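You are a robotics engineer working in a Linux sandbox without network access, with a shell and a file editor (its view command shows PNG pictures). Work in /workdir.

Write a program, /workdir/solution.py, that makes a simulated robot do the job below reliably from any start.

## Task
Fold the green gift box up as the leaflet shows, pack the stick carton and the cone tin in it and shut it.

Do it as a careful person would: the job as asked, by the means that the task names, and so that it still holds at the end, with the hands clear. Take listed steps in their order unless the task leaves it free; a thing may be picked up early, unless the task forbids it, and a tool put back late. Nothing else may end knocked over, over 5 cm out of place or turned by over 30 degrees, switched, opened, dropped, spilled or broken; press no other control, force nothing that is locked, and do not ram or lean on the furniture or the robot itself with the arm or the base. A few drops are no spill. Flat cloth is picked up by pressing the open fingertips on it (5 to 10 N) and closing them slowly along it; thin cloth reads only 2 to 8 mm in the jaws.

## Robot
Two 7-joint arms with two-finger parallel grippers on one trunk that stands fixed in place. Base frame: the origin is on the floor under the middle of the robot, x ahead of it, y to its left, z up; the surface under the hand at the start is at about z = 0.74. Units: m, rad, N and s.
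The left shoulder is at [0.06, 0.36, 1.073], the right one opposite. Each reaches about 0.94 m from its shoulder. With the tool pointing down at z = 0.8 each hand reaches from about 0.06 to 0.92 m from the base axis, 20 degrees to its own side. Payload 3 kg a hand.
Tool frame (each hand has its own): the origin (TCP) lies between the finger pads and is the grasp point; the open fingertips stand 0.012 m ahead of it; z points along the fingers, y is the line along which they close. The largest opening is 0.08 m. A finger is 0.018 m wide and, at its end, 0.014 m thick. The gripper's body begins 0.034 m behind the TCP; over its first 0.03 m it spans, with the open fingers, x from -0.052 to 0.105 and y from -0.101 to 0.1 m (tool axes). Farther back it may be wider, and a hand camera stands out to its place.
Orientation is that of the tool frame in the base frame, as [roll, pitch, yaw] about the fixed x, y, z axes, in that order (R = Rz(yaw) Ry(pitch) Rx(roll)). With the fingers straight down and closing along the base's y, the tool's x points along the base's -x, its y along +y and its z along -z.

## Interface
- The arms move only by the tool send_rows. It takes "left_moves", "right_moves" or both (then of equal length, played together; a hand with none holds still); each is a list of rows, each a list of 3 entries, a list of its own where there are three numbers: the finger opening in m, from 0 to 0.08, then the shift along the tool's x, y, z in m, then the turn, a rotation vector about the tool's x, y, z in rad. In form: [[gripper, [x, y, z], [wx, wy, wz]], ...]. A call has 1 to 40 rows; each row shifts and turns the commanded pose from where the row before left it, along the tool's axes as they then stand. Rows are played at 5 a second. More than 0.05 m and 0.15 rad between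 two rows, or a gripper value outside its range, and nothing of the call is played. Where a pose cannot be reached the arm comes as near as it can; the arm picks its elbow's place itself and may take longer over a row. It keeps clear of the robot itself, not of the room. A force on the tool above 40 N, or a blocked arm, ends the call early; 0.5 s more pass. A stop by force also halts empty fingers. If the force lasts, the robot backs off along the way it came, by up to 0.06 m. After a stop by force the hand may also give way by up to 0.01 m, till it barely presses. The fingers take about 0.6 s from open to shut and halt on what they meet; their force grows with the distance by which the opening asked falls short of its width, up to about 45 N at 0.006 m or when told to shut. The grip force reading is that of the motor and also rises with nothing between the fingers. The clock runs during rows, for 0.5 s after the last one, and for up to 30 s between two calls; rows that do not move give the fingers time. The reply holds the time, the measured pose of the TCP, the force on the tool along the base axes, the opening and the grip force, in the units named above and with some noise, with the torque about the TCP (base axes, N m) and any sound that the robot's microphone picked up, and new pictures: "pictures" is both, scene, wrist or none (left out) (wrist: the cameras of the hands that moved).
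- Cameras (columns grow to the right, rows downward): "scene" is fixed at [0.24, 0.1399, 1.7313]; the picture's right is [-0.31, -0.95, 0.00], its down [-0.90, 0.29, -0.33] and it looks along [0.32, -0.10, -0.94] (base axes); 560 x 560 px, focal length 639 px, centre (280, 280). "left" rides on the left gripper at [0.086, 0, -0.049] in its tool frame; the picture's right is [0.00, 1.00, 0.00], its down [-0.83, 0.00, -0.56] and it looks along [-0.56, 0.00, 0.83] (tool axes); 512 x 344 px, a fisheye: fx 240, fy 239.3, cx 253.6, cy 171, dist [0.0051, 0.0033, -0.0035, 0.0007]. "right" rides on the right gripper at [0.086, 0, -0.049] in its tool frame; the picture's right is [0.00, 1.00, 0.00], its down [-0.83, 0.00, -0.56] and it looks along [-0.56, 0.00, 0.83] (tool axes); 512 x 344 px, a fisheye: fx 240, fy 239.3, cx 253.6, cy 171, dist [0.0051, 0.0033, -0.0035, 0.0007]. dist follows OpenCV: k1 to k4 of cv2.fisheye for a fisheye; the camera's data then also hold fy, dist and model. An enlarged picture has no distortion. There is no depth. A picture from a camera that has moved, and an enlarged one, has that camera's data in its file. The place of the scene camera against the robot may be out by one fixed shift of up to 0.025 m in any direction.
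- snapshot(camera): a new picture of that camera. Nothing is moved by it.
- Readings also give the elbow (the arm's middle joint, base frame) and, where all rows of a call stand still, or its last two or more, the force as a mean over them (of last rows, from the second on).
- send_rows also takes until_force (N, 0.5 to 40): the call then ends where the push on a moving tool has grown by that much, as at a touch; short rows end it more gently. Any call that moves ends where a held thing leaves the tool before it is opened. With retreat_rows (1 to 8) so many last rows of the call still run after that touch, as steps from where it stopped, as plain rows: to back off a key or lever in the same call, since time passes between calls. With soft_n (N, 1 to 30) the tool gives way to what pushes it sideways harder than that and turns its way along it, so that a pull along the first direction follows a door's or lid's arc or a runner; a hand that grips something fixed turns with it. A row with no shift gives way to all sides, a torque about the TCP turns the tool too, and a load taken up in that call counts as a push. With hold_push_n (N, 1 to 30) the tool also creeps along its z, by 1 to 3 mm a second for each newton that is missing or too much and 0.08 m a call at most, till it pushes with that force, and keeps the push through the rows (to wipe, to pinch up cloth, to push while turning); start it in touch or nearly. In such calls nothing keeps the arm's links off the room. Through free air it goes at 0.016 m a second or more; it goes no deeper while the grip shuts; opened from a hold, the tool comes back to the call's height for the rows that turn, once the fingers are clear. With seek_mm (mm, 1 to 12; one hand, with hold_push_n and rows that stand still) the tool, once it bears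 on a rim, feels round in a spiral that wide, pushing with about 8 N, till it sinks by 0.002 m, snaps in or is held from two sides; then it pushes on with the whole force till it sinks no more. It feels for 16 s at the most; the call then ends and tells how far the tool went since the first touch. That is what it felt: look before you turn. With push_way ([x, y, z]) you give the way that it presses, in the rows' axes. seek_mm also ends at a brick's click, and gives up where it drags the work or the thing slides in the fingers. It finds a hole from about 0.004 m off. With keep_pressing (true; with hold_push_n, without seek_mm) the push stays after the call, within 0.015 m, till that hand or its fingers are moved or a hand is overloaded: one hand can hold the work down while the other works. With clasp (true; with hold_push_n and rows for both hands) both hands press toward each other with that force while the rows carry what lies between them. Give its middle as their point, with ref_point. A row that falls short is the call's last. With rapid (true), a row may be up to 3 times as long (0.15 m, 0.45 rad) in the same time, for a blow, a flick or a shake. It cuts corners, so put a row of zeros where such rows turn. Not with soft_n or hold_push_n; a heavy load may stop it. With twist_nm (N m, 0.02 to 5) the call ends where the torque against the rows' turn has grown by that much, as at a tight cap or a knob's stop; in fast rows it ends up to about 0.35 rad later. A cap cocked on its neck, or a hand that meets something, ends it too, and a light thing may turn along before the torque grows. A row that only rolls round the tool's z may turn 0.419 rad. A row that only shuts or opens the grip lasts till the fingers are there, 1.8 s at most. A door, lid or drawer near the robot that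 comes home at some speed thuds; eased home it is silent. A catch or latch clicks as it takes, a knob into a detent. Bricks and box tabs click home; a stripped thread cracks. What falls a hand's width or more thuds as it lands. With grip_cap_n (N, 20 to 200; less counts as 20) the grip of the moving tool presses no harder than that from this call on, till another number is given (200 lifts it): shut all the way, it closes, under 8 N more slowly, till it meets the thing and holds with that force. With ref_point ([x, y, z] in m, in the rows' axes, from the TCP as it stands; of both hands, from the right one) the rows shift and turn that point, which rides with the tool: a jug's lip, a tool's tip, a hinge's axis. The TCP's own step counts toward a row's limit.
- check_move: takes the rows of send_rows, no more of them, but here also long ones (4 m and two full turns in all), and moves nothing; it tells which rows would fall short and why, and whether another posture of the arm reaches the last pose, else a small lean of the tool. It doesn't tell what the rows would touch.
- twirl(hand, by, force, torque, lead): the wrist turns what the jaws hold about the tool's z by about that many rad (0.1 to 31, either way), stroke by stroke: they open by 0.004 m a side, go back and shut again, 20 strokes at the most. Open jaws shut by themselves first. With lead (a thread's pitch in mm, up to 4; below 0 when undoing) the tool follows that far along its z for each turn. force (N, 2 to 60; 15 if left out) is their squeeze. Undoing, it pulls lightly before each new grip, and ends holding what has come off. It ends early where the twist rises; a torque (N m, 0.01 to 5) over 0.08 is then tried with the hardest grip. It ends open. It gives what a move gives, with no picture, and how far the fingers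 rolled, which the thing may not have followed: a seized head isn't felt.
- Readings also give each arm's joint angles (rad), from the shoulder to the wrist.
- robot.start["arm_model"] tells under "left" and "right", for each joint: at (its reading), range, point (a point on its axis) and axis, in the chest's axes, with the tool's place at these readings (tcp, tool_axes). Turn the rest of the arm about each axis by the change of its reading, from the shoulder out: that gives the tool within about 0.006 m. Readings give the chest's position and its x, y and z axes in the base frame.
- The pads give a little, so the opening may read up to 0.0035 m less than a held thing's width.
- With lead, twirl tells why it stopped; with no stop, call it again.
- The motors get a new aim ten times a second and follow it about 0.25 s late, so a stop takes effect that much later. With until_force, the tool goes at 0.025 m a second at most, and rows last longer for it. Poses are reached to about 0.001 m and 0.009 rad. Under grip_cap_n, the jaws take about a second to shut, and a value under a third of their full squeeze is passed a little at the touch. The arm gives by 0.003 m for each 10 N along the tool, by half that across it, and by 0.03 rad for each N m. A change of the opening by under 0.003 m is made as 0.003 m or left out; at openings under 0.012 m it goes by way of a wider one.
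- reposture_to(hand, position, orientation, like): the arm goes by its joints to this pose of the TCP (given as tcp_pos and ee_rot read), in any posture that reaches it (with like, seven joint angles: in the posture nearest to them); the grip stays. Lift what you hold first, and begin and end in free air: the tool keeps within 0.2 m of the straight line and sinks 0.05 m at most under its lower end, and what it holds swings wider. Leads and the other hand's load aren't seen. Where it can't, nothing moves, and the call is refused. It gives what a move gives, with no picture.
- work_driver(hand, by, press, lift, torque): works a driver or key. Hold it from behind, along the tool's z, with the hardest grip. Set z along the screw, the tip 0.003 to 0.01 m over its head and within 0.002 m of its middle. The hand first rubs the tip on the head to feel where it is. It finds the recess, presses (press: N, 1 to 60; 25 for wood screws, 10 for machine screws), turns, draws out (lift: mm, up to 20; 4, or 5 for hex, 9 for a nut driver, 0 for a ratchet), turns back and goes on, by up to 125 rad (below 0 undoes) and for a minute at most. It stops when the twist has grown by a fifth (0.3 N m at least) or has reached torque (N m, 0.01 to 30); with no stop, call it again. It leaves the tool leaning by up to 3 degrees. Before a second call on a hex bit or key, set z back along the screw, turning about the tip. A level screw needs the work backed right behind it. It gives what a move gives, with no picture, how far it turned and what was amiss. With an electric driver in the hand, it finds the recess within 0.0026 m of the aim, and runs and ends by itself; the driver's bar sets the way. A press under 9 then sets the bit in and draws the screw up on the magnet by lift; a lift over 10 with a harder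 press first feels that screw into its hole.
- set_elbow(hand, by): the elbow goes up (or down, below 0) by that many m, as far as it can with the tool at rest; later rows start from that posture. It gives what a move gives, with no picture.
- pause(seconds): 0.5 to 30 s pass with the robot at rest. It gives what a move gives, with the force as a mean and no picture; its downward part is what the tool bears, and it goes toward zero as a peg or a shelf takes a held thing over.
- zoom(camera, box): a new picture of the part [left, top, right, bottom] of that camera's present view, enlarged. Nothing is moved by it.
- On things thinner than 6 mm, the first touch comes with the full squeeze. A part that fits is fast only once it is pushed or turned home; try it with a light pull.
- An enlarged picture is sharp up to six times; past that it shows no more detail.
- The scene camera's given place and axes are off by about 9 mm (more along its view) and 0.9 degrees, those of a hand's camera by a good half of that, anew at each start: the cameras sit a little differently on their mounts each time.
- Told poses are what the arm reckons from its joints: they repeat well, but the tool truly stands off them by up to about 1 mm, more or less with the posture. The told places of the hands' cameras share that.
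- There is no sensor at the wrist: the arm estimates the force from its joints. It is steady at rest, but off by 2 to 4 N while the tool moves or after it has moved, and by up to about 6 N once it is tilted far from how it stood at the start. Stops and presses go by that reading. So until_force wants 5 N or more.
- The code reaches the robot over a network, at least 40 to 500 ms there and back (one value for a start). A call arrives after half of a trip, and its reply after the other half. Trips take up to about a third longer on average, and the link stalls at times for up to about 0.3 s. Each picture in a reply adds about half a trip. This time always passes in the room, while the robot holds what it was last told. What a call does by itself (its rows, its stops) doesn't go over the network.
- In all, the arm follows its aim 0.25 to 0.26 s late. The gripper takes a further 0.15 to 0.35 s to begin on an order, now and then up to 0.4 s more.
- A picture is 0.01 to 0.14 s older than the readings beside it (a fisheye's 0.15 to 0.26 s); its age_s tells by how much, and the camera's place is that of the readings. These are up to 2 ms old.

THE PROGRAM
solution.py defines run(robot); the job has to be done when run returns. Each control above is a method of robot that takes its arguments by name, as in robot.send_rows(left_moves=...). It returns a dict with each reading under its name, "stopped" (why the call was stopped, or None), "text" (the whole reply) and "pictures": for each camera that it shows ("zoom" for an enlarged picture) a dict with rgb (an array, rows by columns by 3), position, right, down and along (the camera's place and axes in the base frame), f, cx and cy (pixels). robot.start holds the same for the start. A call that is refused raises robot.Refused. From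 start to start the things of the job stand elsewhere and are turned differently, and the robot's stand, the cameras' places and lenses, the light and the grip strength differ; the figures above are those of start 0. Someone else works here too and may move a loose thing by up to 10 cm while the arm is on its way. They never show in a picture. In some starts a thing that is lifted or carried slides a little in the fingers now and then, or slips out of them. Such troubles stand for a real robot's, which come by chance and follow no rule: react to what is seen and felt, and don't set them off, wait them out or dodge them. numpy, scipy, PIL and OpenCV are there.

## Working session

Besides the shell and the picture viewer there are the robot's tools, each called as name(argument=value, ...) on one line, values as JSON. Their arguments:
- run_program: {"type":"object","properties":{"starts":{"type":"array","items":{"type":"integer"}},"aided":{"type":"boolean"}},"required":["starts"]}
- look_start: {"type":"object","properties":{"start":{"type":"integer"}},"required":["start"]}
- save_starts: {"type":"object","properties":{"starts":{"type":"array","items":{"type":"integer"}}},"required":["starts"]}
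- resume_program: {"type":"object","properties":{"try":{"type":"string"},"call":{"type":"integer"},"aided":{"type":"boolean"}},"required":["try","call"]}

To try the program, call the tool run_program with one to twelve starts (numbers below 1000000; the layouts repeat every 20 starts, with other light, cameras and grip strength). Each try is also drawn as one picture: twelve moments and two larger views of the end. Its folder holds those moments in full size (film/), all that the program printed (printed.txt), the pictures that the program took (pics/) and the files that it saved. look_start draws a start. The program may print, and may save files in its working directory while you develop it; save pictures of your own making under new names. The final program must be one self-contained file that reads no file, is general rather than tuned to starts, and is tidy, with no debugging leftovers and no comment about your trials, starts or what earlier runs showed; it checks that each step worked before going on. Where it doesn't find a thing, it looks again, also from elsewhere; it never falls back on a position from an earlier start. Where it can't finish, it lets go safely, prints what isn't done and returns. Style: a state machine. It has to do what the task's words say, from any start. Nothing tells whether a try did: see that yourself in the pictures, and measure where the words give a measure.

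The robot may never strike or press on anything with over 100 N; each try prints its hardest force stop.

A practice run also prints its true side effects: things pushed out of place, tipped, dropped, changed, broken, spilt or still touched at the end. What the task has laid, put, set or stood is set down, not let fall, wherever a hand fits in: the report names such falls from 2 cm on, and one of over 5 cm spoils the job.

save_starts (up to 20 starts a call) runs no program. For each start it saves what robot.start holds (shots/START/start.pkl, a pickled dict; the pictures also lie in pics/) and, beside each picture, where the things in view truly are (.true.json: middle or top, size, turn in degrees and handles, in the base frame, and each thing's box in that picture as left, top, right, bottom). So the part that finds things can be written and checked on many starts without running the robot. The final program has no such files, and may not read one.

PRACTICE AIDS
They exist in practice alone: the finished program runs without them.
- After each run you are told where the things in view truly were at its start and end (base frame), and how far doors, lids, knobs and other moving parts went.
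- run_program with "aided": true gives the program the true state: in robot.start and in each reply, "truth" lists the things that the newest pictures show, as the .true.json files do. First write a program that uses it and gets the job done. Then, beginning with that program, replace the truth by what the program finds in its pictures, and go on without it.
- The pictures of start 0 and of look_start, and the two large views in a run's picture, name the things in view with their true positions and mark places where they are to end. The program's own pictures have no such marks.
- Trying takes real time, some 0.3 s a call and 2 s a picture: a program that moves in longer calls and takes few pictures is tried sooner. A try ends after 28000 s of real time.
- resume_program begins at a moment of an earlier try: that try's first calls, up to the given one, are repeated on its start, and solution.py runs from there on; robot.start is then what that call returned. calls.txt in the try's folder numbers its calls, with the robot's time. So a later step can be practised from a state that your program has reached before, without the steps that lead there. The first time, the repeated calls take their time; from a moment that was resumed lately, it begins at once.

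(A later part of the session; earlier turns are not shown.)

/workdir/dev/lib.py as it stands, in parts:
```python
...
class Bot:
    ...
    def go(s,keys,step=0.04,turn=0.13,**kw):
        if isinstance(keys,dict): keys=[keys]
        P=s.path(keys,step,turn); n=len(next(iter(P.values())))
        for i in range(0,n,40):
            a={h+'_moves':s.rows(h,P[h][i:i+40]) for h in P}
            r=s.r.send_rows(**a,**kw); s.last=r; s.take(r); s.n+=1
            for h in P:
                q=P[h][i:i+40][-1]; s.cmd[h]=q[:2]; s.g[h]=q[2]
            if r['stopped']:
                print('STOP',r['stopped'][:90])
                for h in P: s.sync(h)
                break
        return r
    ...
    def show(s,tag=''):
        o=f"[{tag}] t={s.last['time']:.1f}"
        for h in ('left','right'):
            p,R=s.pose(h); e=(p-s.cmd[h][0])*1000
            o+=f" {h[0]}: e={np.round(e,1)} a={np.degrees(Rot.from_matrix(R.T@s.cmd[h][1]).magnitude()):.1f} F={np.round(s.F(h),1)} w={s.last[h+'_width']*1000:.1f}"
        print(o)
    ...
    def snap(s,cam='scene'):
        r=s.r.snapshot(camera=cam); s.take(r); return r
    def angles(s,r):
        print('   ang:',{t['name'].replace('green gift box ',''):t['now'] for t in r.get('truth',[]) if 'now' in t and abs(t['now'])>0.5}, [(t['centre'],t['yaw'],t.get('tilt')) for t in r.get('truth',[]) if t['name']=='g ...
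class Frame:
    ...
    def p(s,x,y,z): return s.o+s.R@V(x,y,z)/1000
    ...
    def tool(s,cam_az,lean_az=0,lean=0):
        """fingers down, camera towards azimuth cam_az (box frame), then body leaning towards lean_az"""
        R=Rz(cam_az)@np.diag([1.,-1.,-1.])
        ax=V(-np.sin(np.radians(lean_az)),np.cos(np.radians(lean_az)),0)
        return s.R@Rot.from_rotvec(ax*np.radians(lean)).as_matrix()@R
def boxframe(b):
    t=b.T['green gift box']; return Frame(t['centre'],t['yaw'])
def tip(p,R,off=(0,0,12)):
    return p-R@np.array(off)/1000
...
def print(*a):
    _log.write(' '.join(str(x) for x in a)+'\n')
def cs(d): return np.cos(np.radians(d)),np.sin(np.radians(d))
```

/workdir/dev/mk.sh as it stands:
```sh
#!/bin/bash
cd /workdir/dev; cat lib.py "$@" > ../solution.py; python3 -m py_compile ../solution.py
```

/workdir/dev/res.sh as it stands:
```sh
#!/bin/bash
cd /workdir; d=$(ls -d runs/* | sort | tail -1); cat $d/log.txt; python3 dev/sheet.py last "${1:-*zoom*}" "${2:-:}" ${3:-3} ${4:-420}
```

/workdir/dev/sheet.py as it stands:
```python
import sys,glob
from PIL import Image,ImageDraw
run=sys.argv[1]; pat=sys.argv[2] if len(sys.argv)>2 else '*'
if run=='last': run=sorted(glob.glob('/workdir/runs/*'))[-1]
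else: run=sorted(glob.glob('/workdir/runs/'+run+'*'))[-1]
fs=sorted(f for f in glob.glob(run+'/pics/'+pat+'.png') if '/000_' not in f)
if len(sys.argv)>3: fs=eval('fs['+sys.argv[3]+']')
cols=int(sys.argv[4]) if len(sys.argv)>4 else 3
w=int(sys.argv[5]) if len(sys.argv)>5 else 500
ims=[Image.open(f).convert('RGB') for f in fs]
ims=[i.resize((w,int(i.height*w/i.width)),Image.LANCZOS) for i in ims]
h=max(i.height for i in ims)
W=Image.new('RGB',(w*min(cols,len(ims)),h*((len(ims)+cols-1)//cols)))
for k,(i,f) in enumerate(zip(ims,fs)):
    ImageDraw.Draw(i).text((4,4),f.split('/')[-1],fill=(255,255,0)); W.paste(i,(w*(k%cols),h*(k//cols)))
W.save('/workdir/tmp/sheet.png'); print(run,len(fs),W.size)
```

run_program(starts=[4], aided=true)

```text
start 4: the program ran to its end; ended at 26 s after 15 calls; force stops 0; side effects: gift mailer back is still touched; picture: runs/004_start4/film.png
truly, at the start (base frame, m): green gift box middle [0.448, -0.044, 0.741], turned -95.0 degrees; stick carton middle [0.468, 0.299, 0.749], turned -74.0 degrees; green gift box inside top [0.452, -0.044, 0.743], turned -95.0 degrees; cone tin middle [0.533, -0.411, 0.749], turned -62.0 degrees; green gift box left back ear middle [0.545, 0.078, 0.741], turned to 0.0 degrees (shut 90.0, open 0.0); green gift box left lid wing middle [0.631, 0.061, 0.741], turned to 0.0 degrees (shut 90.0, open 0.0); green gift box left wall top middle [0.463, 0.128, 0.741], turned to 0.0 degrees (shut 90.0, open 0.0); green gift box left inner wall middle [0.465, 0.161, 0.741], turned to 0.0 degrees (shut 90.0, open 0.0); green gift box left outer wall middle [0.46, 0.094, 0.741], turned to 0.0 degrees (shut 90.0, open 0.0); green gift box right back ear middle [0.523, -0.181, 0.742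], turned to -0.0 degrees (shut 90.0, open 0.0); green gift box back wall middle [0.535, -0.051, 0.741], turned to 0.0 degrees (shut 90.0, open 0.0); green gift box lid middle [0.62, -0.058, 0.742], turned to -0.0 degrees (shut 90.0, open 0.0); green gift box right inner wall middle [0.431, -0.249, 0.741], turned to 0.0 degrees (shut 90.0, open 0.0); green gift box right wall top middle [0.434, -0.216, 0.741], turned to 0.0 degrees (shut 90.0, open 0.0); green gift box right outer wall middle [0.437, -0.183, 0.741], turned to -0.0 degrees (shut 90.0, open 0.0); green gift box right lid wing middle [0.611, -0.177, 0.742], turned to 0.0 degrees (shut 90.0, open 0.0)
truly, at the end (base frame, m): green gift box middle [0.451, -0.045, 0.742], turned -94.0 degrees; stick carton middle [0.468, 0.299, 0.749], turned -74.0 degrees; green gift box inside top [0.455, -0.045, 0.743], turned -94.0 degrees; cone tin middle [0.533, -0.411, 0.749], turned -62.0 degrees; green gift box left back ear middle [0.546, 0.078, 0.742], turned to 0.3 degrees (shut 90.0, open 0.0); green gift box back wall middle [0.538, -0.052, 0.741], turned to 0.0 degrees (shut 90.0, open 0.0); green gift box front wall middle [0.364, -0.039, 0.742], turned to -0.0 degrees (shut 90.0, open 0.0); green gift box left lid wing middle [0.633, 0.061, 0.742], turned to 0.4 degrees (shut 90.0, open 0.0); green gift box lid middle [0.623, -0.058, 0.742], turned to 0.0 degrees (shut 90.0, open 0.0); green gift box left outer wall middle [0.461, 0.094, 0.742], turned to 0.0 degrees (shut 90.0, open 0.0); green gift box right front ear middle [0.356, -0.168, 0.742], turned to -0.0 degrees (shut 90.0, open 0.0); green gift box left wall top middle [0.464, 0.127, 0.742], turned to -0.0 degrees (shut 90.0, open 0.0);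 green gift box left inner wall middle [0.466, 0.16, 0.742], turned to -0.0 degrees (shut 90.0, open 0.0); green gift box tuck flap middle [0.705, -0.064, 0.742], turned to -0.0 degrees (shut 90.0, open 0.0); green gift box left front ear middle [0.375, 0.091, 0.742], turned to 0.0 degrees (shut 90.0, open 0.0); green gift box right outer wall middle [0.441, -0.184, 0.742], turned to -0.0 degrees (shut 90.0, open 0.0)
truly, parts that move: green gift box left back ear turns from 90 (shut) to 0 (open) degrees: 0 at the start, 0 to 0.3 on the way, 0.3 at the end; green gift box left lid wing turns from 90 (shut) to 0 (open) degrees: 0 at the start, 0 to 0.4 on the way, 0.4 at the end; green gift box left wall top turns from 90 (shut) to 0 (open) degrees: 0 at the start, 0 to 0 on the way, -0 at the end; green gift box left inner wall turns from 90 (shut) to 0 (open) degrees: 0 at the start, 0 to 0 on the way, -0 at the end; green gift box left outer wall turns from 90 (shut) to 0 (open) degrees: 0 at the start, 0 to 0 on the way, 0 at the end; green gift box right back ear turns from 90 (shut) to 0 (open) degrees: -0 at the start, -0 to -0 on the way, -0 at the end; green gift box back wall turns from 90 (shut) to 0 (open) degrees: 0 at the start, 0 to 0 on the way, 0 at the end; green gift box lid turns from 90 (shut) to 0 (open) degrees: -0 at the start, -0 to 0.1 on the way, 0 at the end
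```

```bash
/workdir/dev/res.sh '*' : 3
```

```text
[above] t=3.9 l: e=[0.5 0.2 0.1] a=0.1 F=[ 2.  -0.9  1.6] w=0.0 r: e=[ 0.   0.2 -0.6] a=0.0 F=[-0.8  0.5 -0.5] w=0.0
[pin] t=4.7 l: e=[ 0.5 -0.7  5.1] a=0.0 F=[-2.5  2.9 13.6] w=0.0 r: e=[-0.3  0.  -0.4] a=0.1 F=[-0.3 -0.9 -0.7] w=0.0
[low] t=5.4 l: e=[ 0.5 -0.7  5.1] a=0.0 F=[-3.4  3.  14.8] w=0.0 r: e=[ 0.8 -0.3  0. ] a=0.1 F=[ 0.4 -0.3 -1. ] w=0.0
STOP stopped in row 7 (right hand): the force on the tool changed by as much as was asked; the 
[touch] t=7.4 l: e=[ 0.8 -1.   5.2] a=0.1 F=[-0.3  0.6  4.2] w=0.0 r: e=[0. 0. 0.] a=0.0 F=[ 1.1  0.6 -2.1] w=0.0
edge -115.89337199850864
[arc20] t=9.7 l: e=[ 1.  -0.9  5.2] a=0.1 F=[0.5 0.4 2.8] w=0.0 r: e=[ 0.3  0.6 -0.1] a=0.0 F=[ 0.9  0.  -3.8] w=0.0
   ang: {} [([0.451, -0.045, 0.742], -94.0, 0)]
[arc50] t=11.9 l: e=[ 0.8 -0.7  5.3] a=0.1 F=[0.7 0.3 2.7] w=0.0 r: e=[ 0.5  0.1 -0.1] a=0.0 F=[-0.4  0.  -1.4] w=0.0
   ang: {} [([0.451, -0.045, 0.742], -94.0, 0)]
[arc90] t=14.1 l: e=[ 0.8 -0.7  5.2] a=0.1 F=[0.1 0.3 3.3] w=0.0 r: e=[ 0.3  0.1 -0.4] a=0.1 F=[-1.4  0.9  0.3] w=0.0
   ang: {} [([0.451, -0.045, 0.742], -94.0, 0)]
[off] t=15.3 l: e=[ 0.7 -0.7  5.3] a=0.1 F=[0.4 0.4 2.8] w=0.0 r: e=[ 0.6 -0.2  0.3] a=0.2 F=[ 1.7  0.7 -1.6] w=0.0
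   ang: {} [([0.451, -0.045, 0.742], -94.0, 0)]
   ang: {} [([0.451, -0.045, 0.742], -94.0, 0)]
/workdir/runs/004_start4 6 (1260, 840)
```

View /workdir/tmp/sheet.png

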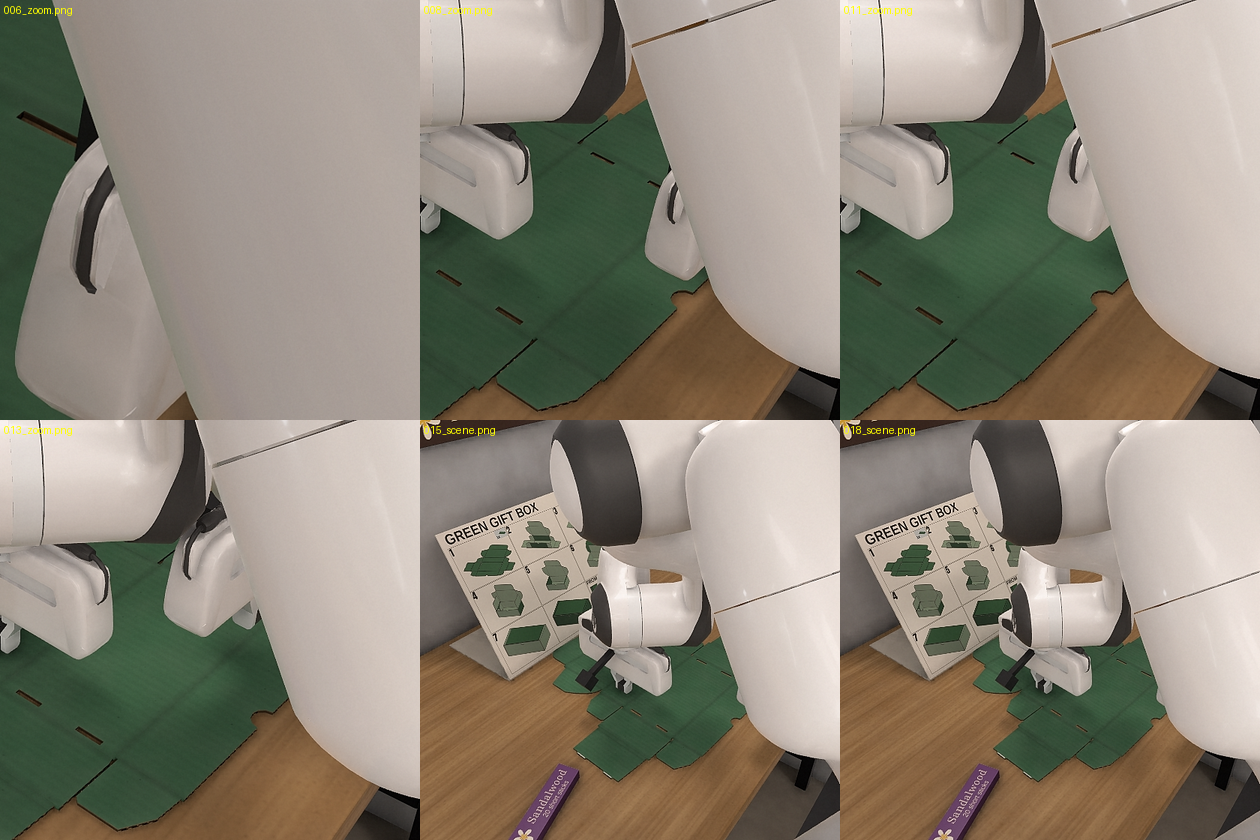

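```bash
cd /workdir/dev; cat > e2.py <<'EOF'
def run(robot):
    b=Bot(robot); B=boxframe(b)
    RL=B.tool(-90); RR=B.tool(-90)
    RL=B.tool(-180)
    pl=lambda z: tip(B.p(-70,90,z),RL)
    pr=lambda y,z: tip(B.p(50,y,z),RR,(-9,0,12))
    b.go([{'left':(pl(100),RL,0.0),'right':(pr(-125,100),RR,0.0)},{'left':(pl(5),),'right':(pr(-125,8),)}]); b.show('above')
    r=b.go({'left':(None,),'n':8},hold_push_n=18,keep_pressing=True); b.show('pin'); print(r['text'].split('\n')[-1])
    b.go({'right':(pr(-125,0.0),)}); b.show('low')
    for y in (-119,-118,-117,-116):
        b.go({'right':(pr(y,0.0),),'n':2}); b.show(f'touch {y}')
    b.angles(b.snap('right'))
    r0=59.5
    for a0,a1 in [(0,8),(8,20),(20,50),(50,90)]:
        r=b.go([{'right':(pr(-56.5-r0*cs(a)[0],0.0+min(r0*cs(a)[1],45)),)} for a in np.linspace(a0,a1,6)]+[{'right':(None,),'n':2}],pictures='wrist'); b.show(f'arc{a1}')
        b.angles(r)
    b.go({'right':(pr(-140,45),)}); b.show('off')
    b.angles(b.snap('right'))
    robot.pause(seconds=10)
    b.angles(b.snap('right'))
EOF
./mk.sh e2.py
```

```text
(no output)
```

run_program(starts=[4], aided=true)

```text
start 4: the program ran to its end; ended at 31 s after 16 calls; force stops 0; side effects: gift mailer back is still touched; picture: runs/005_start4/film.png
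truly, at the start (base frame, m): green gift box middle [0.448, -0.044, 0.741], turned -95.0 degrees; stick carton middle [0.468, 0.299, 0.749], turned -74.0 degrees; green gift box inside top [0.452, -0.044, 0.743], turned -95.0 degrees; cone tin middle [0.533, -0.411, 0.749], turned -62.0 degrees; green gift box left back ear middle [0.545, 0.078, 0.741], turned to 0.0 degrees (shut 90.0, open 0.0); green gift box left lid wing middle [0.631, 0.061, 0.741], turned to 0.0 degrees (shut 90.0, open 0.0); green gift box left wall top middle [0.463, 0.128, 0.741], turned to 0.0 degrees (shut 90.0, open 0.0); green gift box left inner wall middle [0.465, 0.161, 0.741], turned to 0.0 degrees (shut 90.0, open 0.0); green gift box left outer wall middle [0.46, 0.094, 0.741], turned to 0.0 degrees (shut 90.0, open 0.0); green gift box right back ear middle [0.523, -0.181, 0.742], turned to -0.0 degrees (shut 90.0, open 0.0); green gift box back wall middle [0.535, -0.051, 0.741], turned to 0.0 degrees (shut 90.0, open 0.0); green gift box lid middle [0.62, -0.058, 0.742], turned to -0.0 degrees (shut 90.0, open 0.0); green gift box right inner wall middle [0.431, -0.249, 0.741], turned to 0.0 degrees (shut 90.0, open 0.0); green gift box right wall top middle [0.434, -0.216, 0.741], turned to 0.0 degrees (shut 90.0, open 0.0); green gift box right outer wall middle [0.437, -0.183, 0.741], turned to -0.0 degrees (shut 90.0, open 0.0); green gift box right lid wing middle [0.611, -0.177, 0.742], turned to 0.0 degrees (shut 90.0, open 0.0)
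truly, at the end (base frame, m): green gift box middle [0.449, -0.045, 0.742], turned -95.0 degrees; stick carton middle [0.468, 0.299, 0.749], turned -74.0 degrees; green gift box inside top [0.453, -0.045, 0.743], turned -95.0 degrees; cone tin middle [0.533, -0.411, 0.749], turned -62.0 degrees; green gift box left back ear middle [0.545, 0.078, 0.742], turned to 0.1 degrees (shut 90.0, open 0.0); green gift box back wall middle [0.536, -0.052, 0.741], turned to 0.2 degrees (shut 90.0, open 0.0); green gift box front wall middle [0.363, -0.038, 0.742], turned to 0.0 degrees (shut 90.0, open 0.0); green gift box left lid wing middle [0.631, 0.06, 0.742], turned to 0.2 degrees (shut 90.0, open 0.0); green gift box lid middle [0.621, -0.059, 0.741], turned to 0.0 degrees (shut 90.0, open 0.0); green gift box left outer wall middle [0.461, 0.094, 0.742], turned to 0.0 degrees (shut 90.0, open 0.0); green gift box right front ear middle [0.353, -0.167, 0.742], turned to -0.0 degrees (shut 90.0, open 0.0); green gift box left wall top middle [0.463, 0.128, 0.742], turned to -0.0 degrees (shut 90.0, open 0.0); green gift box left inner wall middle [0.466, 0.161, 0.742], turned to -0.0 degrees (shut 90.0, open 0.0); green gift box tuck flap middle [0.703, -0.065, 0.742], turned to -0.0 degrees (shut 90.0, open 0.0); green gift box right outer wall middle [0.438, -0.183, 0.742], turned to -0.0 degrees (shut 90.0, open 0.0); green gift box left front ear middle [0.374, 0.092, 0.742], turned to -0.0 degrees (shut 90.0, open 0.0)
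truly, parts that move: green gift box left back ear turns from 90 (shut) to 0 (open) degrees: 0 at the start, 0 to 0.1 on the way, 0.1 at the end; green gift box left lid wing turns from 90 (shut) to 0 (open) degrees: 0 at the start, 0 to 0.2 on the way, 0.2 at the end; green gift box left wall top turns from 90 (shut) to 0 (open) degrees: 0 at the start, 0 to 0 on the way, -0 at the end; green gift box left inner wall turns from 90 (shut) to 0 (open) degrees: 0 at the start, 0 to 0 on the way, -0 at the end; green gift box left outer wall turns from 90 (shut) to 0 (open) degrees: 0 at the start, 0 to 0 on the way, 0 at the end; green gift box right back ear turns from 90 (shut) to 0 (open) degrees: -0 at the start, -0 to -0 on the way, -0 at the end; green gift box back wall turns from 90 (shut) to 0 (open) degrees: 0 at the start, 0 to 0.3 on the way, 0.2 at the end; green gift box lid turns from 90 (shut) to 0 (open) degrees: -0 at the start, -0 to -0 on the way, 0 at the end
```

```bash
/workdir/dev/res.sh '*' : 3 512
```

```text
[above] t=3.9 l: e=[ 0.2  0.9 -0.9] a=0.1 F=[ 1.8 -1.   1.4] w=0.0 r: e=[0.3 0.2 0.2] a=0.2 F=[-0.5  1.1 -0.6] w=0.0
[pin] t=6.1 l: e=[ 0.6 -0.2 -1.9] a=0.2 F=[-3.3  3.2 16.5] w=0.0 r: e=[0.  0.2 0.3] a=0.2 F=[-0.5  1.2 -0.6] w=0.0
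chest axes: [[1.0, 0.0, 0.0004], [0.0, 1.0, -0.0001], [-0.0004, 0.0001, 1.0]]
[low] t=6.8 l: e=[ 0.6 -0.2 -1.9] a=0.2 F=[-4.5  3.9 19. ] w=0.0 r: e=[ 0.2 -0.4  0.3] a=0.2 F=[ 2.4 -0.1  0.1] w=0.0
[touch -119] t=7.8 l: e=[ 0.6 -0.3 -1.9] a=0.2 F=[-3.8  3.5 18.4] w=0.0 r: e=[0.4 0.3 0. ] a=0.2 F=[ 0.8  0.4 -0.3] w=0.0
[touch -118] t=8.7 l: e=[ 0.6 -0.3 -1.9] a=0.2 F=[-4.   3.5 18.5] w=0.0 r: e=[0.6 0.3 0.1] a=0.2 F=[-1.   0.2 -1.6] w=0.0
[touch -117] t=9.7 l: e=[ 0.7 -0.3 -1.9] a=0.2 F=[-3.8  3.6 18.5] w=0.0 r: e=[-0.5  0.4  0.1] a=0.2 F=[-1.   0.2 -1.6] w=0.0
[touch -116] t=10.6 l: e=[ 0.7 -0.4 -1.9] a=0.2 F=[-3.4  3.5 18.3] w=0.0 r: e=[-0.5  0.1  0.2] a=0.2 F=[-1.2  0.3 -2.1] w=0.0
   ang: {} [([0.449, -0.044, 0.742], -95.0, 0)]
[arc8] t=12.8 l: e=[ 1.  -0.5 -1.9] a=0.2 F=[-2.7  3.1 18.1] w=0.0 r: e=[-0.1  0.3  0.3] a=0.2 F=[ 0.8 -1.5 -3.6] w=0.0
   ang: {} [([0.449, -0.045, 0.742], -95.0, 0)]
[arc20] t=15.0 l: e=[ 1.  -0.5 -1.9] a=0.2 F=[-2.7  3.1 18. ] w=0.0 r: e=[0.1 0.  0.4] a=0.2 F=[-0.1 -0.4 -2.1] w=0.0
   ang: {} [([0.449, -0.045, 0.742], -95.0, 0)]
[arc50] t=17.2 l: e=[ 1.  -0.6 -1.9] a=0.3 F=[-2.6  3.  18. ] w=0.0 r: e=[-0.1 -0.   0.4] a=0.2 F=[ 1.3 -0.5 -2.5] w=0.0
   ang: {} [([0.449, -0.045, 0.742], -95.0, 0)]
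[arc90] t=19.4 l: e=[ 1.  -0.6 -1.9] a=0.3 F=[-2.5  2.9 17.9] w=0.0 r: e=[-0.3  0.2  0.3] a=0.2 F=[-0.2  0.5 -0.3] w=0.0
   ang: {} [([0.449, -0.045, 0.742], -95.0, 0)]
[off] t=20.6 l: e=[ 1.1 -0.6 -1.9] a=0.3 F=[-1.5  2.9 17.2] w=0.0 r: e=[-0.2  0.2  0.8] a=0.3 F=[ 1.1 -0.9 -2. ] w=0.0
   ang: {} [([0.449, -0.045, 0.742], -95.0, 0)]
   ang: {} [([0.449, -0.045, 0.742], -95.0, 0)]
/workdir/runs/005_start4 7 (1536, 1032)
```

View /workdir/tmp/sheet.png

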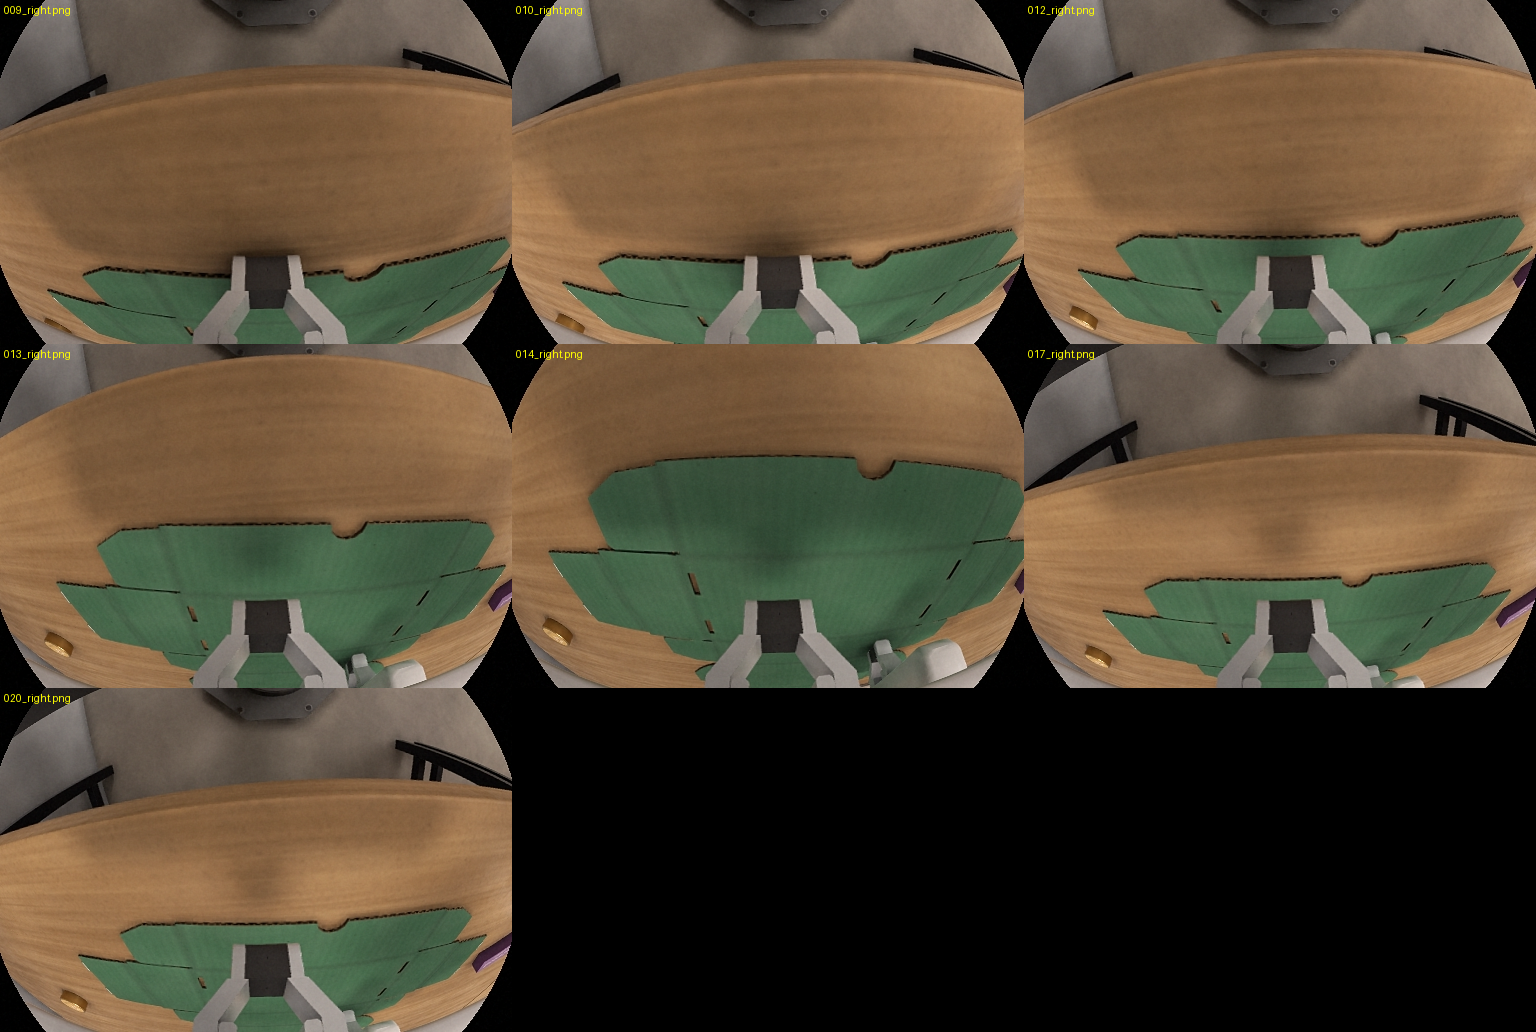

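```bash
cd /workdir/dev; cat > e3.py <<'EOF'
def run(robot):
    b=Bot(robot); B=boxframe(b)
    RL=B.tool(-180)
    pl=lambda z: tip(B.p(-70,90,z),RL)
    b.go([{'left':(pl(100),RL,0.0),'right':(B.p(60,-140,120),B.tool(-90),0.0)},{'left':(pl(5),)}]); b.show('above')
    r=b.go({'left':(None,),'n':8},hold_push_n=25,keep_pressing=True); b.show('pin')
    for face,lean,c in [('side',0,3),('side',-10,3),('side',5,3),('pad',3,3),('out',0,3)]:
        B=boxframe(b)
        if face=='side': RR=B.tool(-90,-90,lean); off=(-9,0,12); g=0.0
        elif face=='pad': RR=B.tool(0,-90,lean); off=(0,40,12); g=0.08
        else: RR=B.tool(0,-90,lean); off=(0,-14,12); g=0.0
        z0=max(0,(18 if face=='side' else 14)*np.sin(np.radians(lean)))
        pr=lambda y,z: tip(B.p(70,y,z+z0),RR,off)
        print('---',face,lean,c)
        b.go([{'right':(pr(-125,40),RR,g)},{'right':(pr(-122,5),RR,g)},{'right':(pr(-121,-0.3),),'n':3}]); b.show('low')
        b.go({'right':(pr(-116.5+c,-0.3),),'n':4}); b.show('push')
        r0=60-c
        r=b.go([{'right':(pr(-56.5-r0*cs(a)[0],r0*cs(a)[1]),)} for a in np.linspace(0,20,8)]+[{'right':(None,),'n':2}],pictures='wrist'); b.show(f'arc')
        b.angles(r)
        b.go({'right':(pr(-135,40),)})
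EOF
./mk.sh e3.py
```

```text
(no output)
```

run_program(starts=[4], aided=true)

```text
start 4: the program ran to its end; ended at 41 s after 22 calls; force stops 2, the hardest at 40 N; side effects: gift mailer back is still touched; picture: runs/006_start4/film.png
truly, at the start (base frame, m): green gift box middle [0.448, -0.044, 0.741], turned -95.0 degrees; stick carton middle [0.468, 0.299, 0.749], turned -74.0 degrees; green gift box inside top [0.452, -0.044, 0.743], turned -95.0 degrees; cone tin middle [0.533, -0.411, 0.749], turned -62.0 degrees; green gift box left back ear middle [0.545, 0.078, 0.741], turned to 0.0 degrees (shut 90.0, open 0.0); green gift box left lid wing middle [0.631, 0.061, 0.741], turned to 0.0 degrees (shut 90.0, open 0.0); green gift box left wall top middle [0.463, 0.128, 0.741], turned to 0.0 degrees (shut 90.0, open 0.0); green gift box left inner wall middle [0.465, 0.161, 0.741], turned to 0.0 degrees (shut 90.0, open 0.0); green gift box left outer wall middle [0.46, 0.094, 0.741], turned to 0.0 degrees (shut 90.0, open 0.0); green gift box right back ear middle [0.523, -0.181, 0.742], turned to -0.0 degrees (shut 90.0, open 0.0); green gift box back wall middle [0.535, -0.051, 0.741], turned to 0.0 degrees (shut 90.0, open 0.0); green gift box lid middle [0.62, -0.058, 0.742], turned to -0.0 degrees (shut 90.0, open 0.0); green gift box right inner wall middle [0.431, -0.249, 0.741], turned to 0.0 degrees (shut 90.0, open 0.0); green gift box right wall top middle [0.434, -0.216, 0.741], turned to 0.0 degrees (shut 90.0, open 0.0); green gift box right outer wall middle [0.437, -0.183, 0.741], turned to -0.0 degrees (shut 90.0, open 0.0); green gift box right lid wing middle [0.611, -0.177, 0.742], turned to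 0.0 degrees (shut 90.0, open 0.0)
truly, at the end (base frame, m): green gift box middle [0.465, -0.048, 0.742], turned -92.0 degrees; stick carton middle [0.468, 0.299, 0.749], turned -74.0 degrees; green gift box inside top [0.469, -0.048, 0.743], turned -92.0 degrees; cone tin middle [0.533, -0.411, 0.749], turned -62.0 degrees; green gift box left back ear middle [0.554, 0.079, 0.742], turned to 0.1 degrees (shut 90.0, open 0.0); green gift box back wall middle [0.552, -0.051, 0.741], turned to 0.1 degrees (shut 90.0, open 0.0); green gift box right front ear middle [0.375, -0.175, 0.742], turned to 0.1 degrees (shut 90.0, open 0.0); green gift box left outer wall middle [0.469, 0.091, 0.742], turned to 0.0 degrees (shut 90.0, open 0.0); green gift box front wall middle [0.378, -0.045, 0.742], turned to -0.3 degrees (shut 90.0, open 0.0); green gift box left lid wing middle [0.642, 0.066, 0.742], turned to 0.2 degrees (shut 90.0, open 0.0); green gift box lid middle [0.637, -0.054, 0.742], turned to 0.0 degrees (shut 90.0, open 0.0); green gift box left wall top middle [0.47, 0.125, 0.742], turned to -0.0 degrees (shut 90.0, open 0.0); green gift box left inner wall middle [0.471, 0.158, 0.742], turned to -0.0 degrees (shut 90.0, open 0.0); green gift box right outer wall middle [0.461, -0.187, 0.742], turned to 0.0 degrees (shut 90.0, open 0.0); green gift box left front ear middle [0.383, 0.084, 0.742], turned to 0.0 degrees (shut 90.0, open 0.0); green gift box right wall top middle [0.459, -0.221, 0.742], turned to -0.0 degrees (shut 90.0, open 0.0)
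truly, parts that move: green gift box left back ear turns from 90 (shut) to 0 (open) degrees: 0 at the start, 0 to 0.1 on the way, 0.1 at the end; green gift box left lid wing turns from 90 (shut) to 0 (open) degrees: 0 at the start, 0 to 0.2 on the way, 0.2 at the end; green gift box left wall top turns from 90 (shut) to 0 (open) degrees: 0 at the start, 0 to 0 on the way, -0 at the end; green gift box left inner wall turns from 90 (shut) to 0 (open) degrees: 0 at the start, 0 to 0 on the way, -0 at the end; green gift box left outer wall turns from 90 (shut) to 0 (open) degrees: 0 at the start, 0 to 0 on the way, 0 at the end; green gift box right back ear turns from 90 (shut) to 0 (open) degrees: -0 at the start, -0 to -0 on the way, 0 at the end; green gift box back wall turns from 90 (shut) to 0 (open) degrees: 0 at the start, 0 to 4.8 on the way, 0.1 at the end; green gift box lid turns from 90 (shut) to 0 (open) degrees: -0 at the start, -0 to 0.5 on the way, 0 at the end
```

```bash
/workdir/dev/res.sh '*' : 3 420
```

```text
[above] t=3.8 l: e=[-0.5 -0.3 -0.1] a=0.1 F=[ 1.5 -0.6  1.1] w=0.0 r: e=[0.1 0.3 0.3] a=0.3 F=[ 0.3 -0.1 -1.5] w=0.0
[pin] t=5.9 l: e=[ 0.2 -0.4 -2. ] a=0.2 F=[-7.3  5.7 24.6] w=0.0 r: e=[-0.1  0.4  0.5] a=0.3 F=[-0.1  0.6 -1.5] w=0.0
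--- side 0 3
[low] t=7.7 l: e=[ 0.5 -0.7 -2. ] a=0.2 F=[-6.5  5.2 24.4] w=0.0 r: e=[-0.6  0.1  0.4] a=0.3 F=[ 0.7  1.7 -0.7] w=0.0
STOP stopped in row 4 (right hand): the force on the tool passed its limit at 40 N (the reading
[push] t=9.0 l: e=[ 0.2 -0.9 -1.7] a=0.2 F=[-0.7 -0.5  2.3] w=0.0 r: e=[0. 0. 0.] a=0.0 F=[ 0.   0.5 -1. ] w=10.0
[arc] t=11.6 l: e=[ 1.2 -0.6 -1.4] a=0.3 F=[ 1.9 -1.   4. ] w=0.0 r: e=[-0.4 -0.5 -0.5] a=0.2 F=[-1.8 -1.4 -3.6] w=0.0
   ang: {'back wall': 4.8, 'front wall': 1.2} [([0.454, -0.046, 0.747], -94.0, 5)]
--- side -10 3
[low] t=14.1 l: e=[ 0.8 -0.7 -1.7] a=0.2 F=[ 0.8 -1.6  4.5] w=0.0 r: e=[-0.  -0.2  0.2] a=0.2 F=[ 0.1 -0.1  0.5] w=0.0
STOP stopped in row 4 (right hand): the force on the tool passed its limit at 40 N (the reading
[push] t=15.6 l: e=[ 0.7 -0.5 -1.6] a=0.2 F=[ 1.5 -1.2  1.8] w=0.0 r: e=[0. 0. 0.] a=0.0 F=[ 0.  -0.2  0.2] w=0.0
[arc] t=18.1 l: e=[ 1.  -0.6 -1.6] a=0.3 F=[ 1.4 -1.6  1.5] w=0.0 r: e=[-0.5 -0.2 -0.2] a=0.0 F=[ 0.9 -0.3 -2. ] w=0.0
   ang: {} [([0.456, -0.046, 0.741], -93.0, 0)]
--- side 5 3
[low] t=20.8 l: e=[ 1.1 -0.5 -1.6] a=0.2 F=[ 1.8 -1.3  2.5] w=0.0 r: e=[-0.   0.3  0.2] a=0.2 F=[-1.2  0.2  2. ] w=0.0
[push] t=22.2 l: e=[ 1.1 -0.5 -1.5] a=0.3 F=[ 2.  -1.6  1.8] w=0.0 r: e=[-1.  -1.   0.2] a=0.4 F=[-1.  -0.5 -0.1] w=0.0
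[arc] t=24.7 l: e=[ 1.1 -0.5 -1.6] a=0.2 F=[ 1.9 -1.6  2. ] w=0.0 r: e=[ 0.4 -0.2 -0.2] a=0.3 F=[ 0.5 -0.2 -2.6] w=0.0
   ang: {} [([0.459, -0.048, 0.742], -92.0, 0)]
--- pad 3 3
[low] t=29.5 l: e=[ 1.1 -0.4 -1.6] a=0.3 F=[ 1.9 -0.1  2.4] w=0.0 r: e=[-0.9 -0.4  0.1] a=0.1 F=[1.1 1.4 0.6] w=79.7
[push] t=30.9 l: e=[ 1.  -0.5 -1.5] a=0.3 F=[ 1.9 -0.6  2.1] w=0.0 r: e=[-0.5 -0.6  0.1] a=0.3 F=[-1.  -0.2 -0.5] w=79.9
[arc] t=33.5 l: e=[ 1.1 -0.5 -1.6] a=0.3 F=[ 2.1 -0.2  2.6] w=0.0 r: e=[-0.7  0.1 -0.6] a=0.3 F=[ 0.6 -1.  -2.8] w=79.7
   ang: {} [([0.463, -0.048, 0.742], -92.0, 0)]
--- out 0 3
[low] t=35.8 l: e=[ 1.  -0.4 -1.6] a=0.3 F=[1.5 0.2 2.3] w=0.0 r: e=[0.5 0.2 2.6] a=0.4 F=[2.1 1.2 6.7] w=0.0
[push] t=37.2 l: e=[ 0.9 -0.5 -1.6] a=0.3 F=[ 1.6 -0.2  1.9] w=0.0 r: e=[-2.   0.4  2.5] a=0.1 F=[-6.3  0.5  9.5] w=0.0
[arc] t=39.7 l: e=[ 1.1 -0.5 -1.6] a=0.3 F=[ 1.5 -0.3  2.2] w=0.0 r: e=[-0.3 -0.6 -0.7] a=0.3 F=[ 0.1 -1.7 -2.9] w=0.0
   ang: {} [([0.465, -0.048, 0.742], -92.0, 0)]
/workdir/runs/006_start4 5 (1260, 564)
```

View /workdir/tmp/sheet.png

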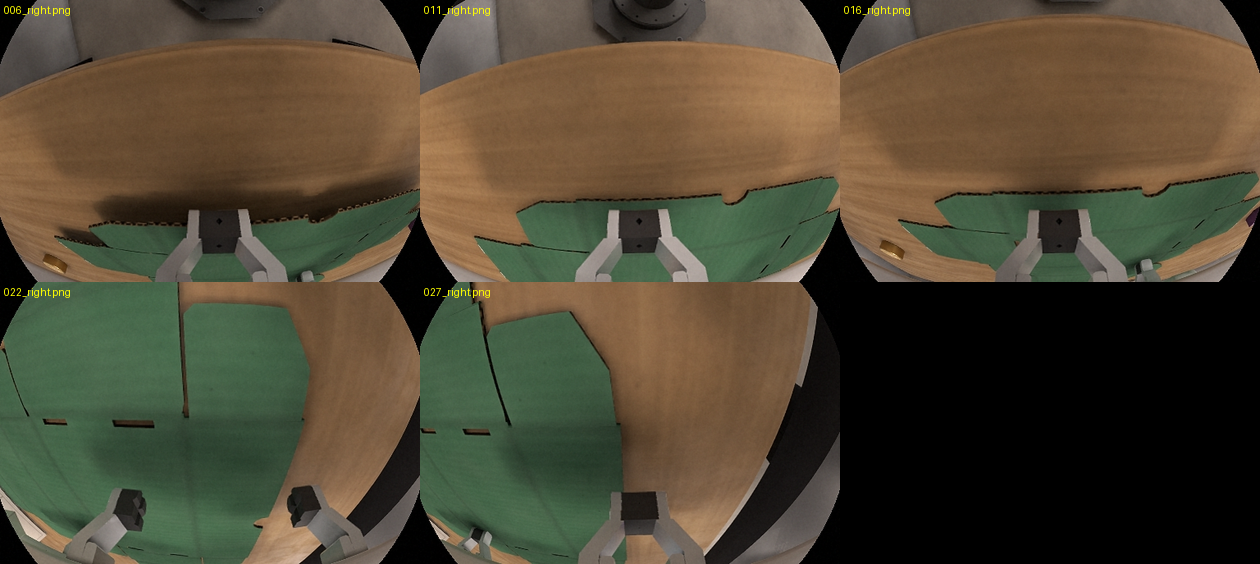

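```bash
cd /workdir/dev; sed -i "s/print('STOP',r\['stopped'\]\[:90\])/print('STOP',r['stopped'][:260])/" lib.py; cat > e3.py <<'EOF'
def run(robot):
    b=Bot(robot); B=boxframe(b)
    RL=B.tool(-180,180,15)
    pl=lambda z: tip(B.p(-50,10,z),RL,(9,0,12))
    b.go([{'left':(pl(100),RL,0.0),'right':(B.p(85,-140,120),B.tool(-90),0.0)},{'left':(pl(5),)}]); b.show('above')
    r=b.go({'left':(None,),'n':8},hold_push_n=15,keep_pressing=True); b.show('pin')
    RR=B.tool(-90,0,10); off=(-9,14,12); g=0.0
    RR=B.tool(-90); off=(-9,0,12)
    pr=lambda y,z: tip(B.p(80,y,z),RR,off)
    b.go([{'right':(pr(-125,40),RR,g)},{'right':(pr(-122,5),RR,g)},{'right':(pr(-120,0.3),),'n':3}]); b.show('low')
    for y in (-117,-116,-115,-114):
        b.go({'right':(pr(y,0.3),),'n':2}); b.show(f'touch {y}')
    r0=57.5
    for a0,a1 in [(0,8),(8,20),(20,45),(45,90)]:
        r=b.go([{'right':(pr(-56.5-r0*cs(a)[0],0.3+min(r0*cs(a)[1],45)),)} for a in np.linspace(a0,a1,6)]+[{'right':(None,),'n':2}],pictures='wrist'); b.show(f'arc{a1}')
        b.angles(r)
    b.go({'right':(pr(-140,45),)}); b.show('off')
    b.angles(b.snap('right'))
    robot.pause(seconds=10)
    b.angles(b.snap('right'))
EOF
./mk.sh e3.py
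```

```text
(no output)
```

run_program(starts=[4], aided=true)

```text
start 4: the program ran to its end; ended at 32 s after 15 calls; force stops 0; side effects: gift mailer is still touched; picture: runs/007_start4/film.png
truly, at the start (base frame, m): green gift box middle [0.448, -0.044, 0.741], turned -95.0 degrees; stick carton middle [0.468, 0.299, 0.749], turned -74.0 degrees; green gift box inside top [0.452, -0.044, 0.743], turned -95.0 degrees; cone tin middle [0.533, -0.411, 0.749], turned -62.0 degrees; green gift box left back ear middle [0.545, 0.078, 0.741], turned to 0.0 degrees (shut 90.0, open 0.0); green gift box left lid wing middle [0.631, 0.061, 0.741], turned to 0.0 degrees (shut 90.0, open 0.0); green gift box left wall top middle [0.463, 0.128, 0.741], turned to 0.0 degrees (shut 90.0, open 0.0); green gift box left inner wall middle [0.465, 0.161, 0.741], turned to 0.0 degrees (shut 90.0, open 0.0); green gift box left outer wall middle [0.46, 0.094, 0.741], turned to 0.0 degrees (shut 90.0, open 0.0); green gift box right back ear middle [0.523, -0.181, 0.742], turned to -0.0 degrees (shut 90.0, open 0.0); green gift box back wall middle [0.535, -0.051, 0.741], turned to 0.0 degrees (shut 90.0, open 0.0); green gift box lid middle [0.62, -0.058, 0.742], turned to -0.0 degrees (shut 90.0, open 0.0); green gift box right inner wall middle [0.431, -0.249, 0.741], turned to 0.0 degrees (shut 90.0, open 0.0); green gift box right wall top middle [0.434, -0.216, 0.741], turned to 0.0 degrees (shut 90.0, open 0.0); green gift box right outer wall middle [0.437, -0.183, 0.741], turned to -0.0 degrees (shut 90.0, open 0.0); green gift box right lid wing middle [0.611, -0.177, 0.742], turned to 0.0 degrees (shut 90.0, open 0.0)
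truly, at the end (base frame, m): green gift box middle [0.45, -0.045, 0.741], turned -94.0 degrees; stick carton middle [0.468, 0.299, 0.749], turned -74.0 degrees; green gift box inside top [0.454, -0.045, 0.743], turned -94.0 degrees; cone tin middle [0.533, -0.411, 0.749], turned -62.0 degrees; green gift box back wall middle [0.537, -0.051, 0.741], turned to 0.0 degrees (shut 90.0, open 0.0); green gift box left outer wall middle [0.46, 0.094, 0.742], turned to 0.0 degrees (shut 90.0, open 0.0); green gift box right front ear middle [0.355, -0.169, 0.742], turned to 0.0 degrees (shut 90.0, open 0.0); green gift box front wall middle [0.364, -0.039, 0.742], turned to 1.0 degrees (shut 90.0, open 0.0); green gift box left back ear middle [0.545, 0.078, 0.742], turned to 0.0 degrees (shut 90.0, open 0.0); green gift box left front ear middle [0.374, 0.091, 0.742], turned to 0.0 degrees (shut 90.0, open 0.0); green gift box left wall top middle [0.463, 0.127, 0.742], turned to -0.0 degrees (shut 90.0, open 0.0); green gift box left inner wall middle [0.465, 0.16, 0.742], turned to -0.0 degrees (shut 90.0, open 0.0); green gift box lid middle [0.622, -0.058, 0.742], turned to -0.0 degrees (shut 90.0, open 0.0); green gift box right outer wall middle [0.44, -0.184, 0.741], turned to 0.0 degrees (shut 90.0, open 0.0); green gift box left lid wing middle [0.631, 0.062, 0.742], turned to 0.0 degrees (shut 90.0, open 0.0); green gift box right wall top middle [0.438, -0.218, 0.742], turned to -0.0 degrees (shut 90.0, open 0.0)
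truly, parts that move: green gift box left back ear turns from 90 (shut) to 0 (open) degrees: 0 at the start, 0 to 0 on the way, 0 at the end; green gift box left lid wing turns from 90 (shut) to 0 (open) degrees: 0 at the start, 0 to 0 on the way, 0 at the end; green gift box left wall top turns from 90 (shut) to 0 (open) degrees: 0 at the start, 0 to 0 on the way, -0 at the end; green gift box left inner wall turns from 90 (shut) to 0 (open) degrees: 0 at the start, 0 to 0 on the way, -0 at the end; green gift box left outer wall turns from 90 (shut) to 0 (open) degrees: 0 at the start, 0 to 0 on the way, 0 at the end; green gift box right back ear turns from 90 (shut) to 0 (open) degrees: -0 at the start, -0 to -0 on the way, 0 at the end; green gift box back wall turns from 90 (shut) to 0 (open) degrees: 0 at the start, 0 to 0 on the way, 0 at the end; green gift box lid turns from 90 (shut) to 0 (open) degrees: -0 at the start, -0 to -0 on the way, -0 at the end
```

```bash
/workdir/dev/res.sh '*' : 3 420
```

```text
[above] t=4.1 l: e=[-0.2 -0.5  0.1] a=0.1 F=[-0.7 -0.3  3.3] w=0.0 r: e=[-0.1  0.1 -0.3] a=0.4 F=[ 0.2 -0.7  0. ] w=0.0
[pin] t=6.3 l: e=[ 0.6 -1.3 -2. ] a=0.3 F=[-2.8  2.7 14.6] w=0.0 r: e=[-0.2  0.1 -0.2] a=0.4 F=[ 0.3 -0.6 -0.1] w=0.0
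[low] t=8.0 l: e=[ 0.7 -1.4 -2.1] a=0.2 F=[-4.1  4.1 15.5] w=0.0 r: e=[-0.2 -0.1 -0.2] a=0.4 F=[ 0.1 -1.  -0.8] w=0.0
[touch -117] t=9.0 l: e=[ 0.7 -1.4 -2. ] a=0.3 F=[-2.8  2.8 14.8] w=0.0 r: e=[-0.1  0.4 -0.1] a=0.4 F=[-0.5 -0.3 -1.6] w=0.0
[touch -116] t=9.9 l: e=[ 0.7 -1.4 -2. ] a=0.3 F=[-2.6  2.4 14.7] w=0.0 r: e=[-0.4 -0.1 -0.1] a=0.3 F=[-2.8 -0.4 -2.2] w=0.0
[touch -115] t=10.9 l: e=[ 0.9 -1.6 -2. ] a=0.3 F=[-2.2  2.1 14.4] w=0.0 r: e=[-1.  -0.4 -0.1] a=0.3 F=[-3.6 -0.7 -2.2] w=0.0
[touch -114] t=11.8 l: e=[ 1.1 -1.5 -2.2] a=0.3 F=[-1.6  2.  14.1] w=0.0 r: e=[-1.  -0.4 -0.2] a=0.3 F=[-4.8 -1.5 -1.3] w=0.0
[arc8] t=14.0 l: e=[ 1.5 -1.7 -2.2] a=0.3 F=[-1.5  3.7 14.1] w=0.0 r: e=[ 0.5  0.1 -0.7] a=0.4 F=[-0.6  1.  -1.7] w=0.0
   ang: {'front wall': 1.0} [([0.45, -0.045, 0.741], -94.0, 0)]
[arc20] t=16.2 l: e=[ 1.5 -1.7 -2.2] a=0.3 F=[-1.3  3.5 14. ] w=0.0 r: e=[-0.1 -0.  -0.4] a=0.4 F=[ 0.4 -0.2 -1.7] w=0.0
   ang: {'front wall': 1.0} [([0.45, -0.045, 0.741], -94.0, 0)]
[arc45] t=18.4 l: e=[ 1.5 -1.7 -2.2] a=0.3 F=[-1.3  3.6 14. ] w=0.0 r: e=[ 0.6  0.3 -0.5] a=0.4 F=[ 0.6  0.9 -1.8] w=0.0
   ang: {'front wall': 1.0} [([0.45, -0.045, 0.741], -94.0, 0)]
[arc90] t=20.6 l: e=[ 1.5 -1.8 -2.2] a=0.3 F=[-1.4  3.5 14. ] w=0.0 r: e=[ 0.2  0.3 -0.5] a=0.4 F=[-0.8 -0.7 -2.4] w=0.0
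   ang: {'front wall': 1.0} [([0.45, -0.045, 0.741], -94.0, 0)]
[off] t=21.7 l: e=[ 1.5 -1.8 -2.2] a=0.3 F=[-1.   3.7 13.8] w=0.0 r: e=[0.8 0.1 0.3] a=0.2 F=[ 1.7  0.1 -2.5] w=0.0
   ang: {'front wall': 1.0} [([0.45, -0.045, 0.741], -94.0, 0)]
   ang: {'front wall': 1.0} [([0.45, -0.045, 0.741], -94.0, 0)]
/workdir/runs/007_start4 6 (1260, 564)
```

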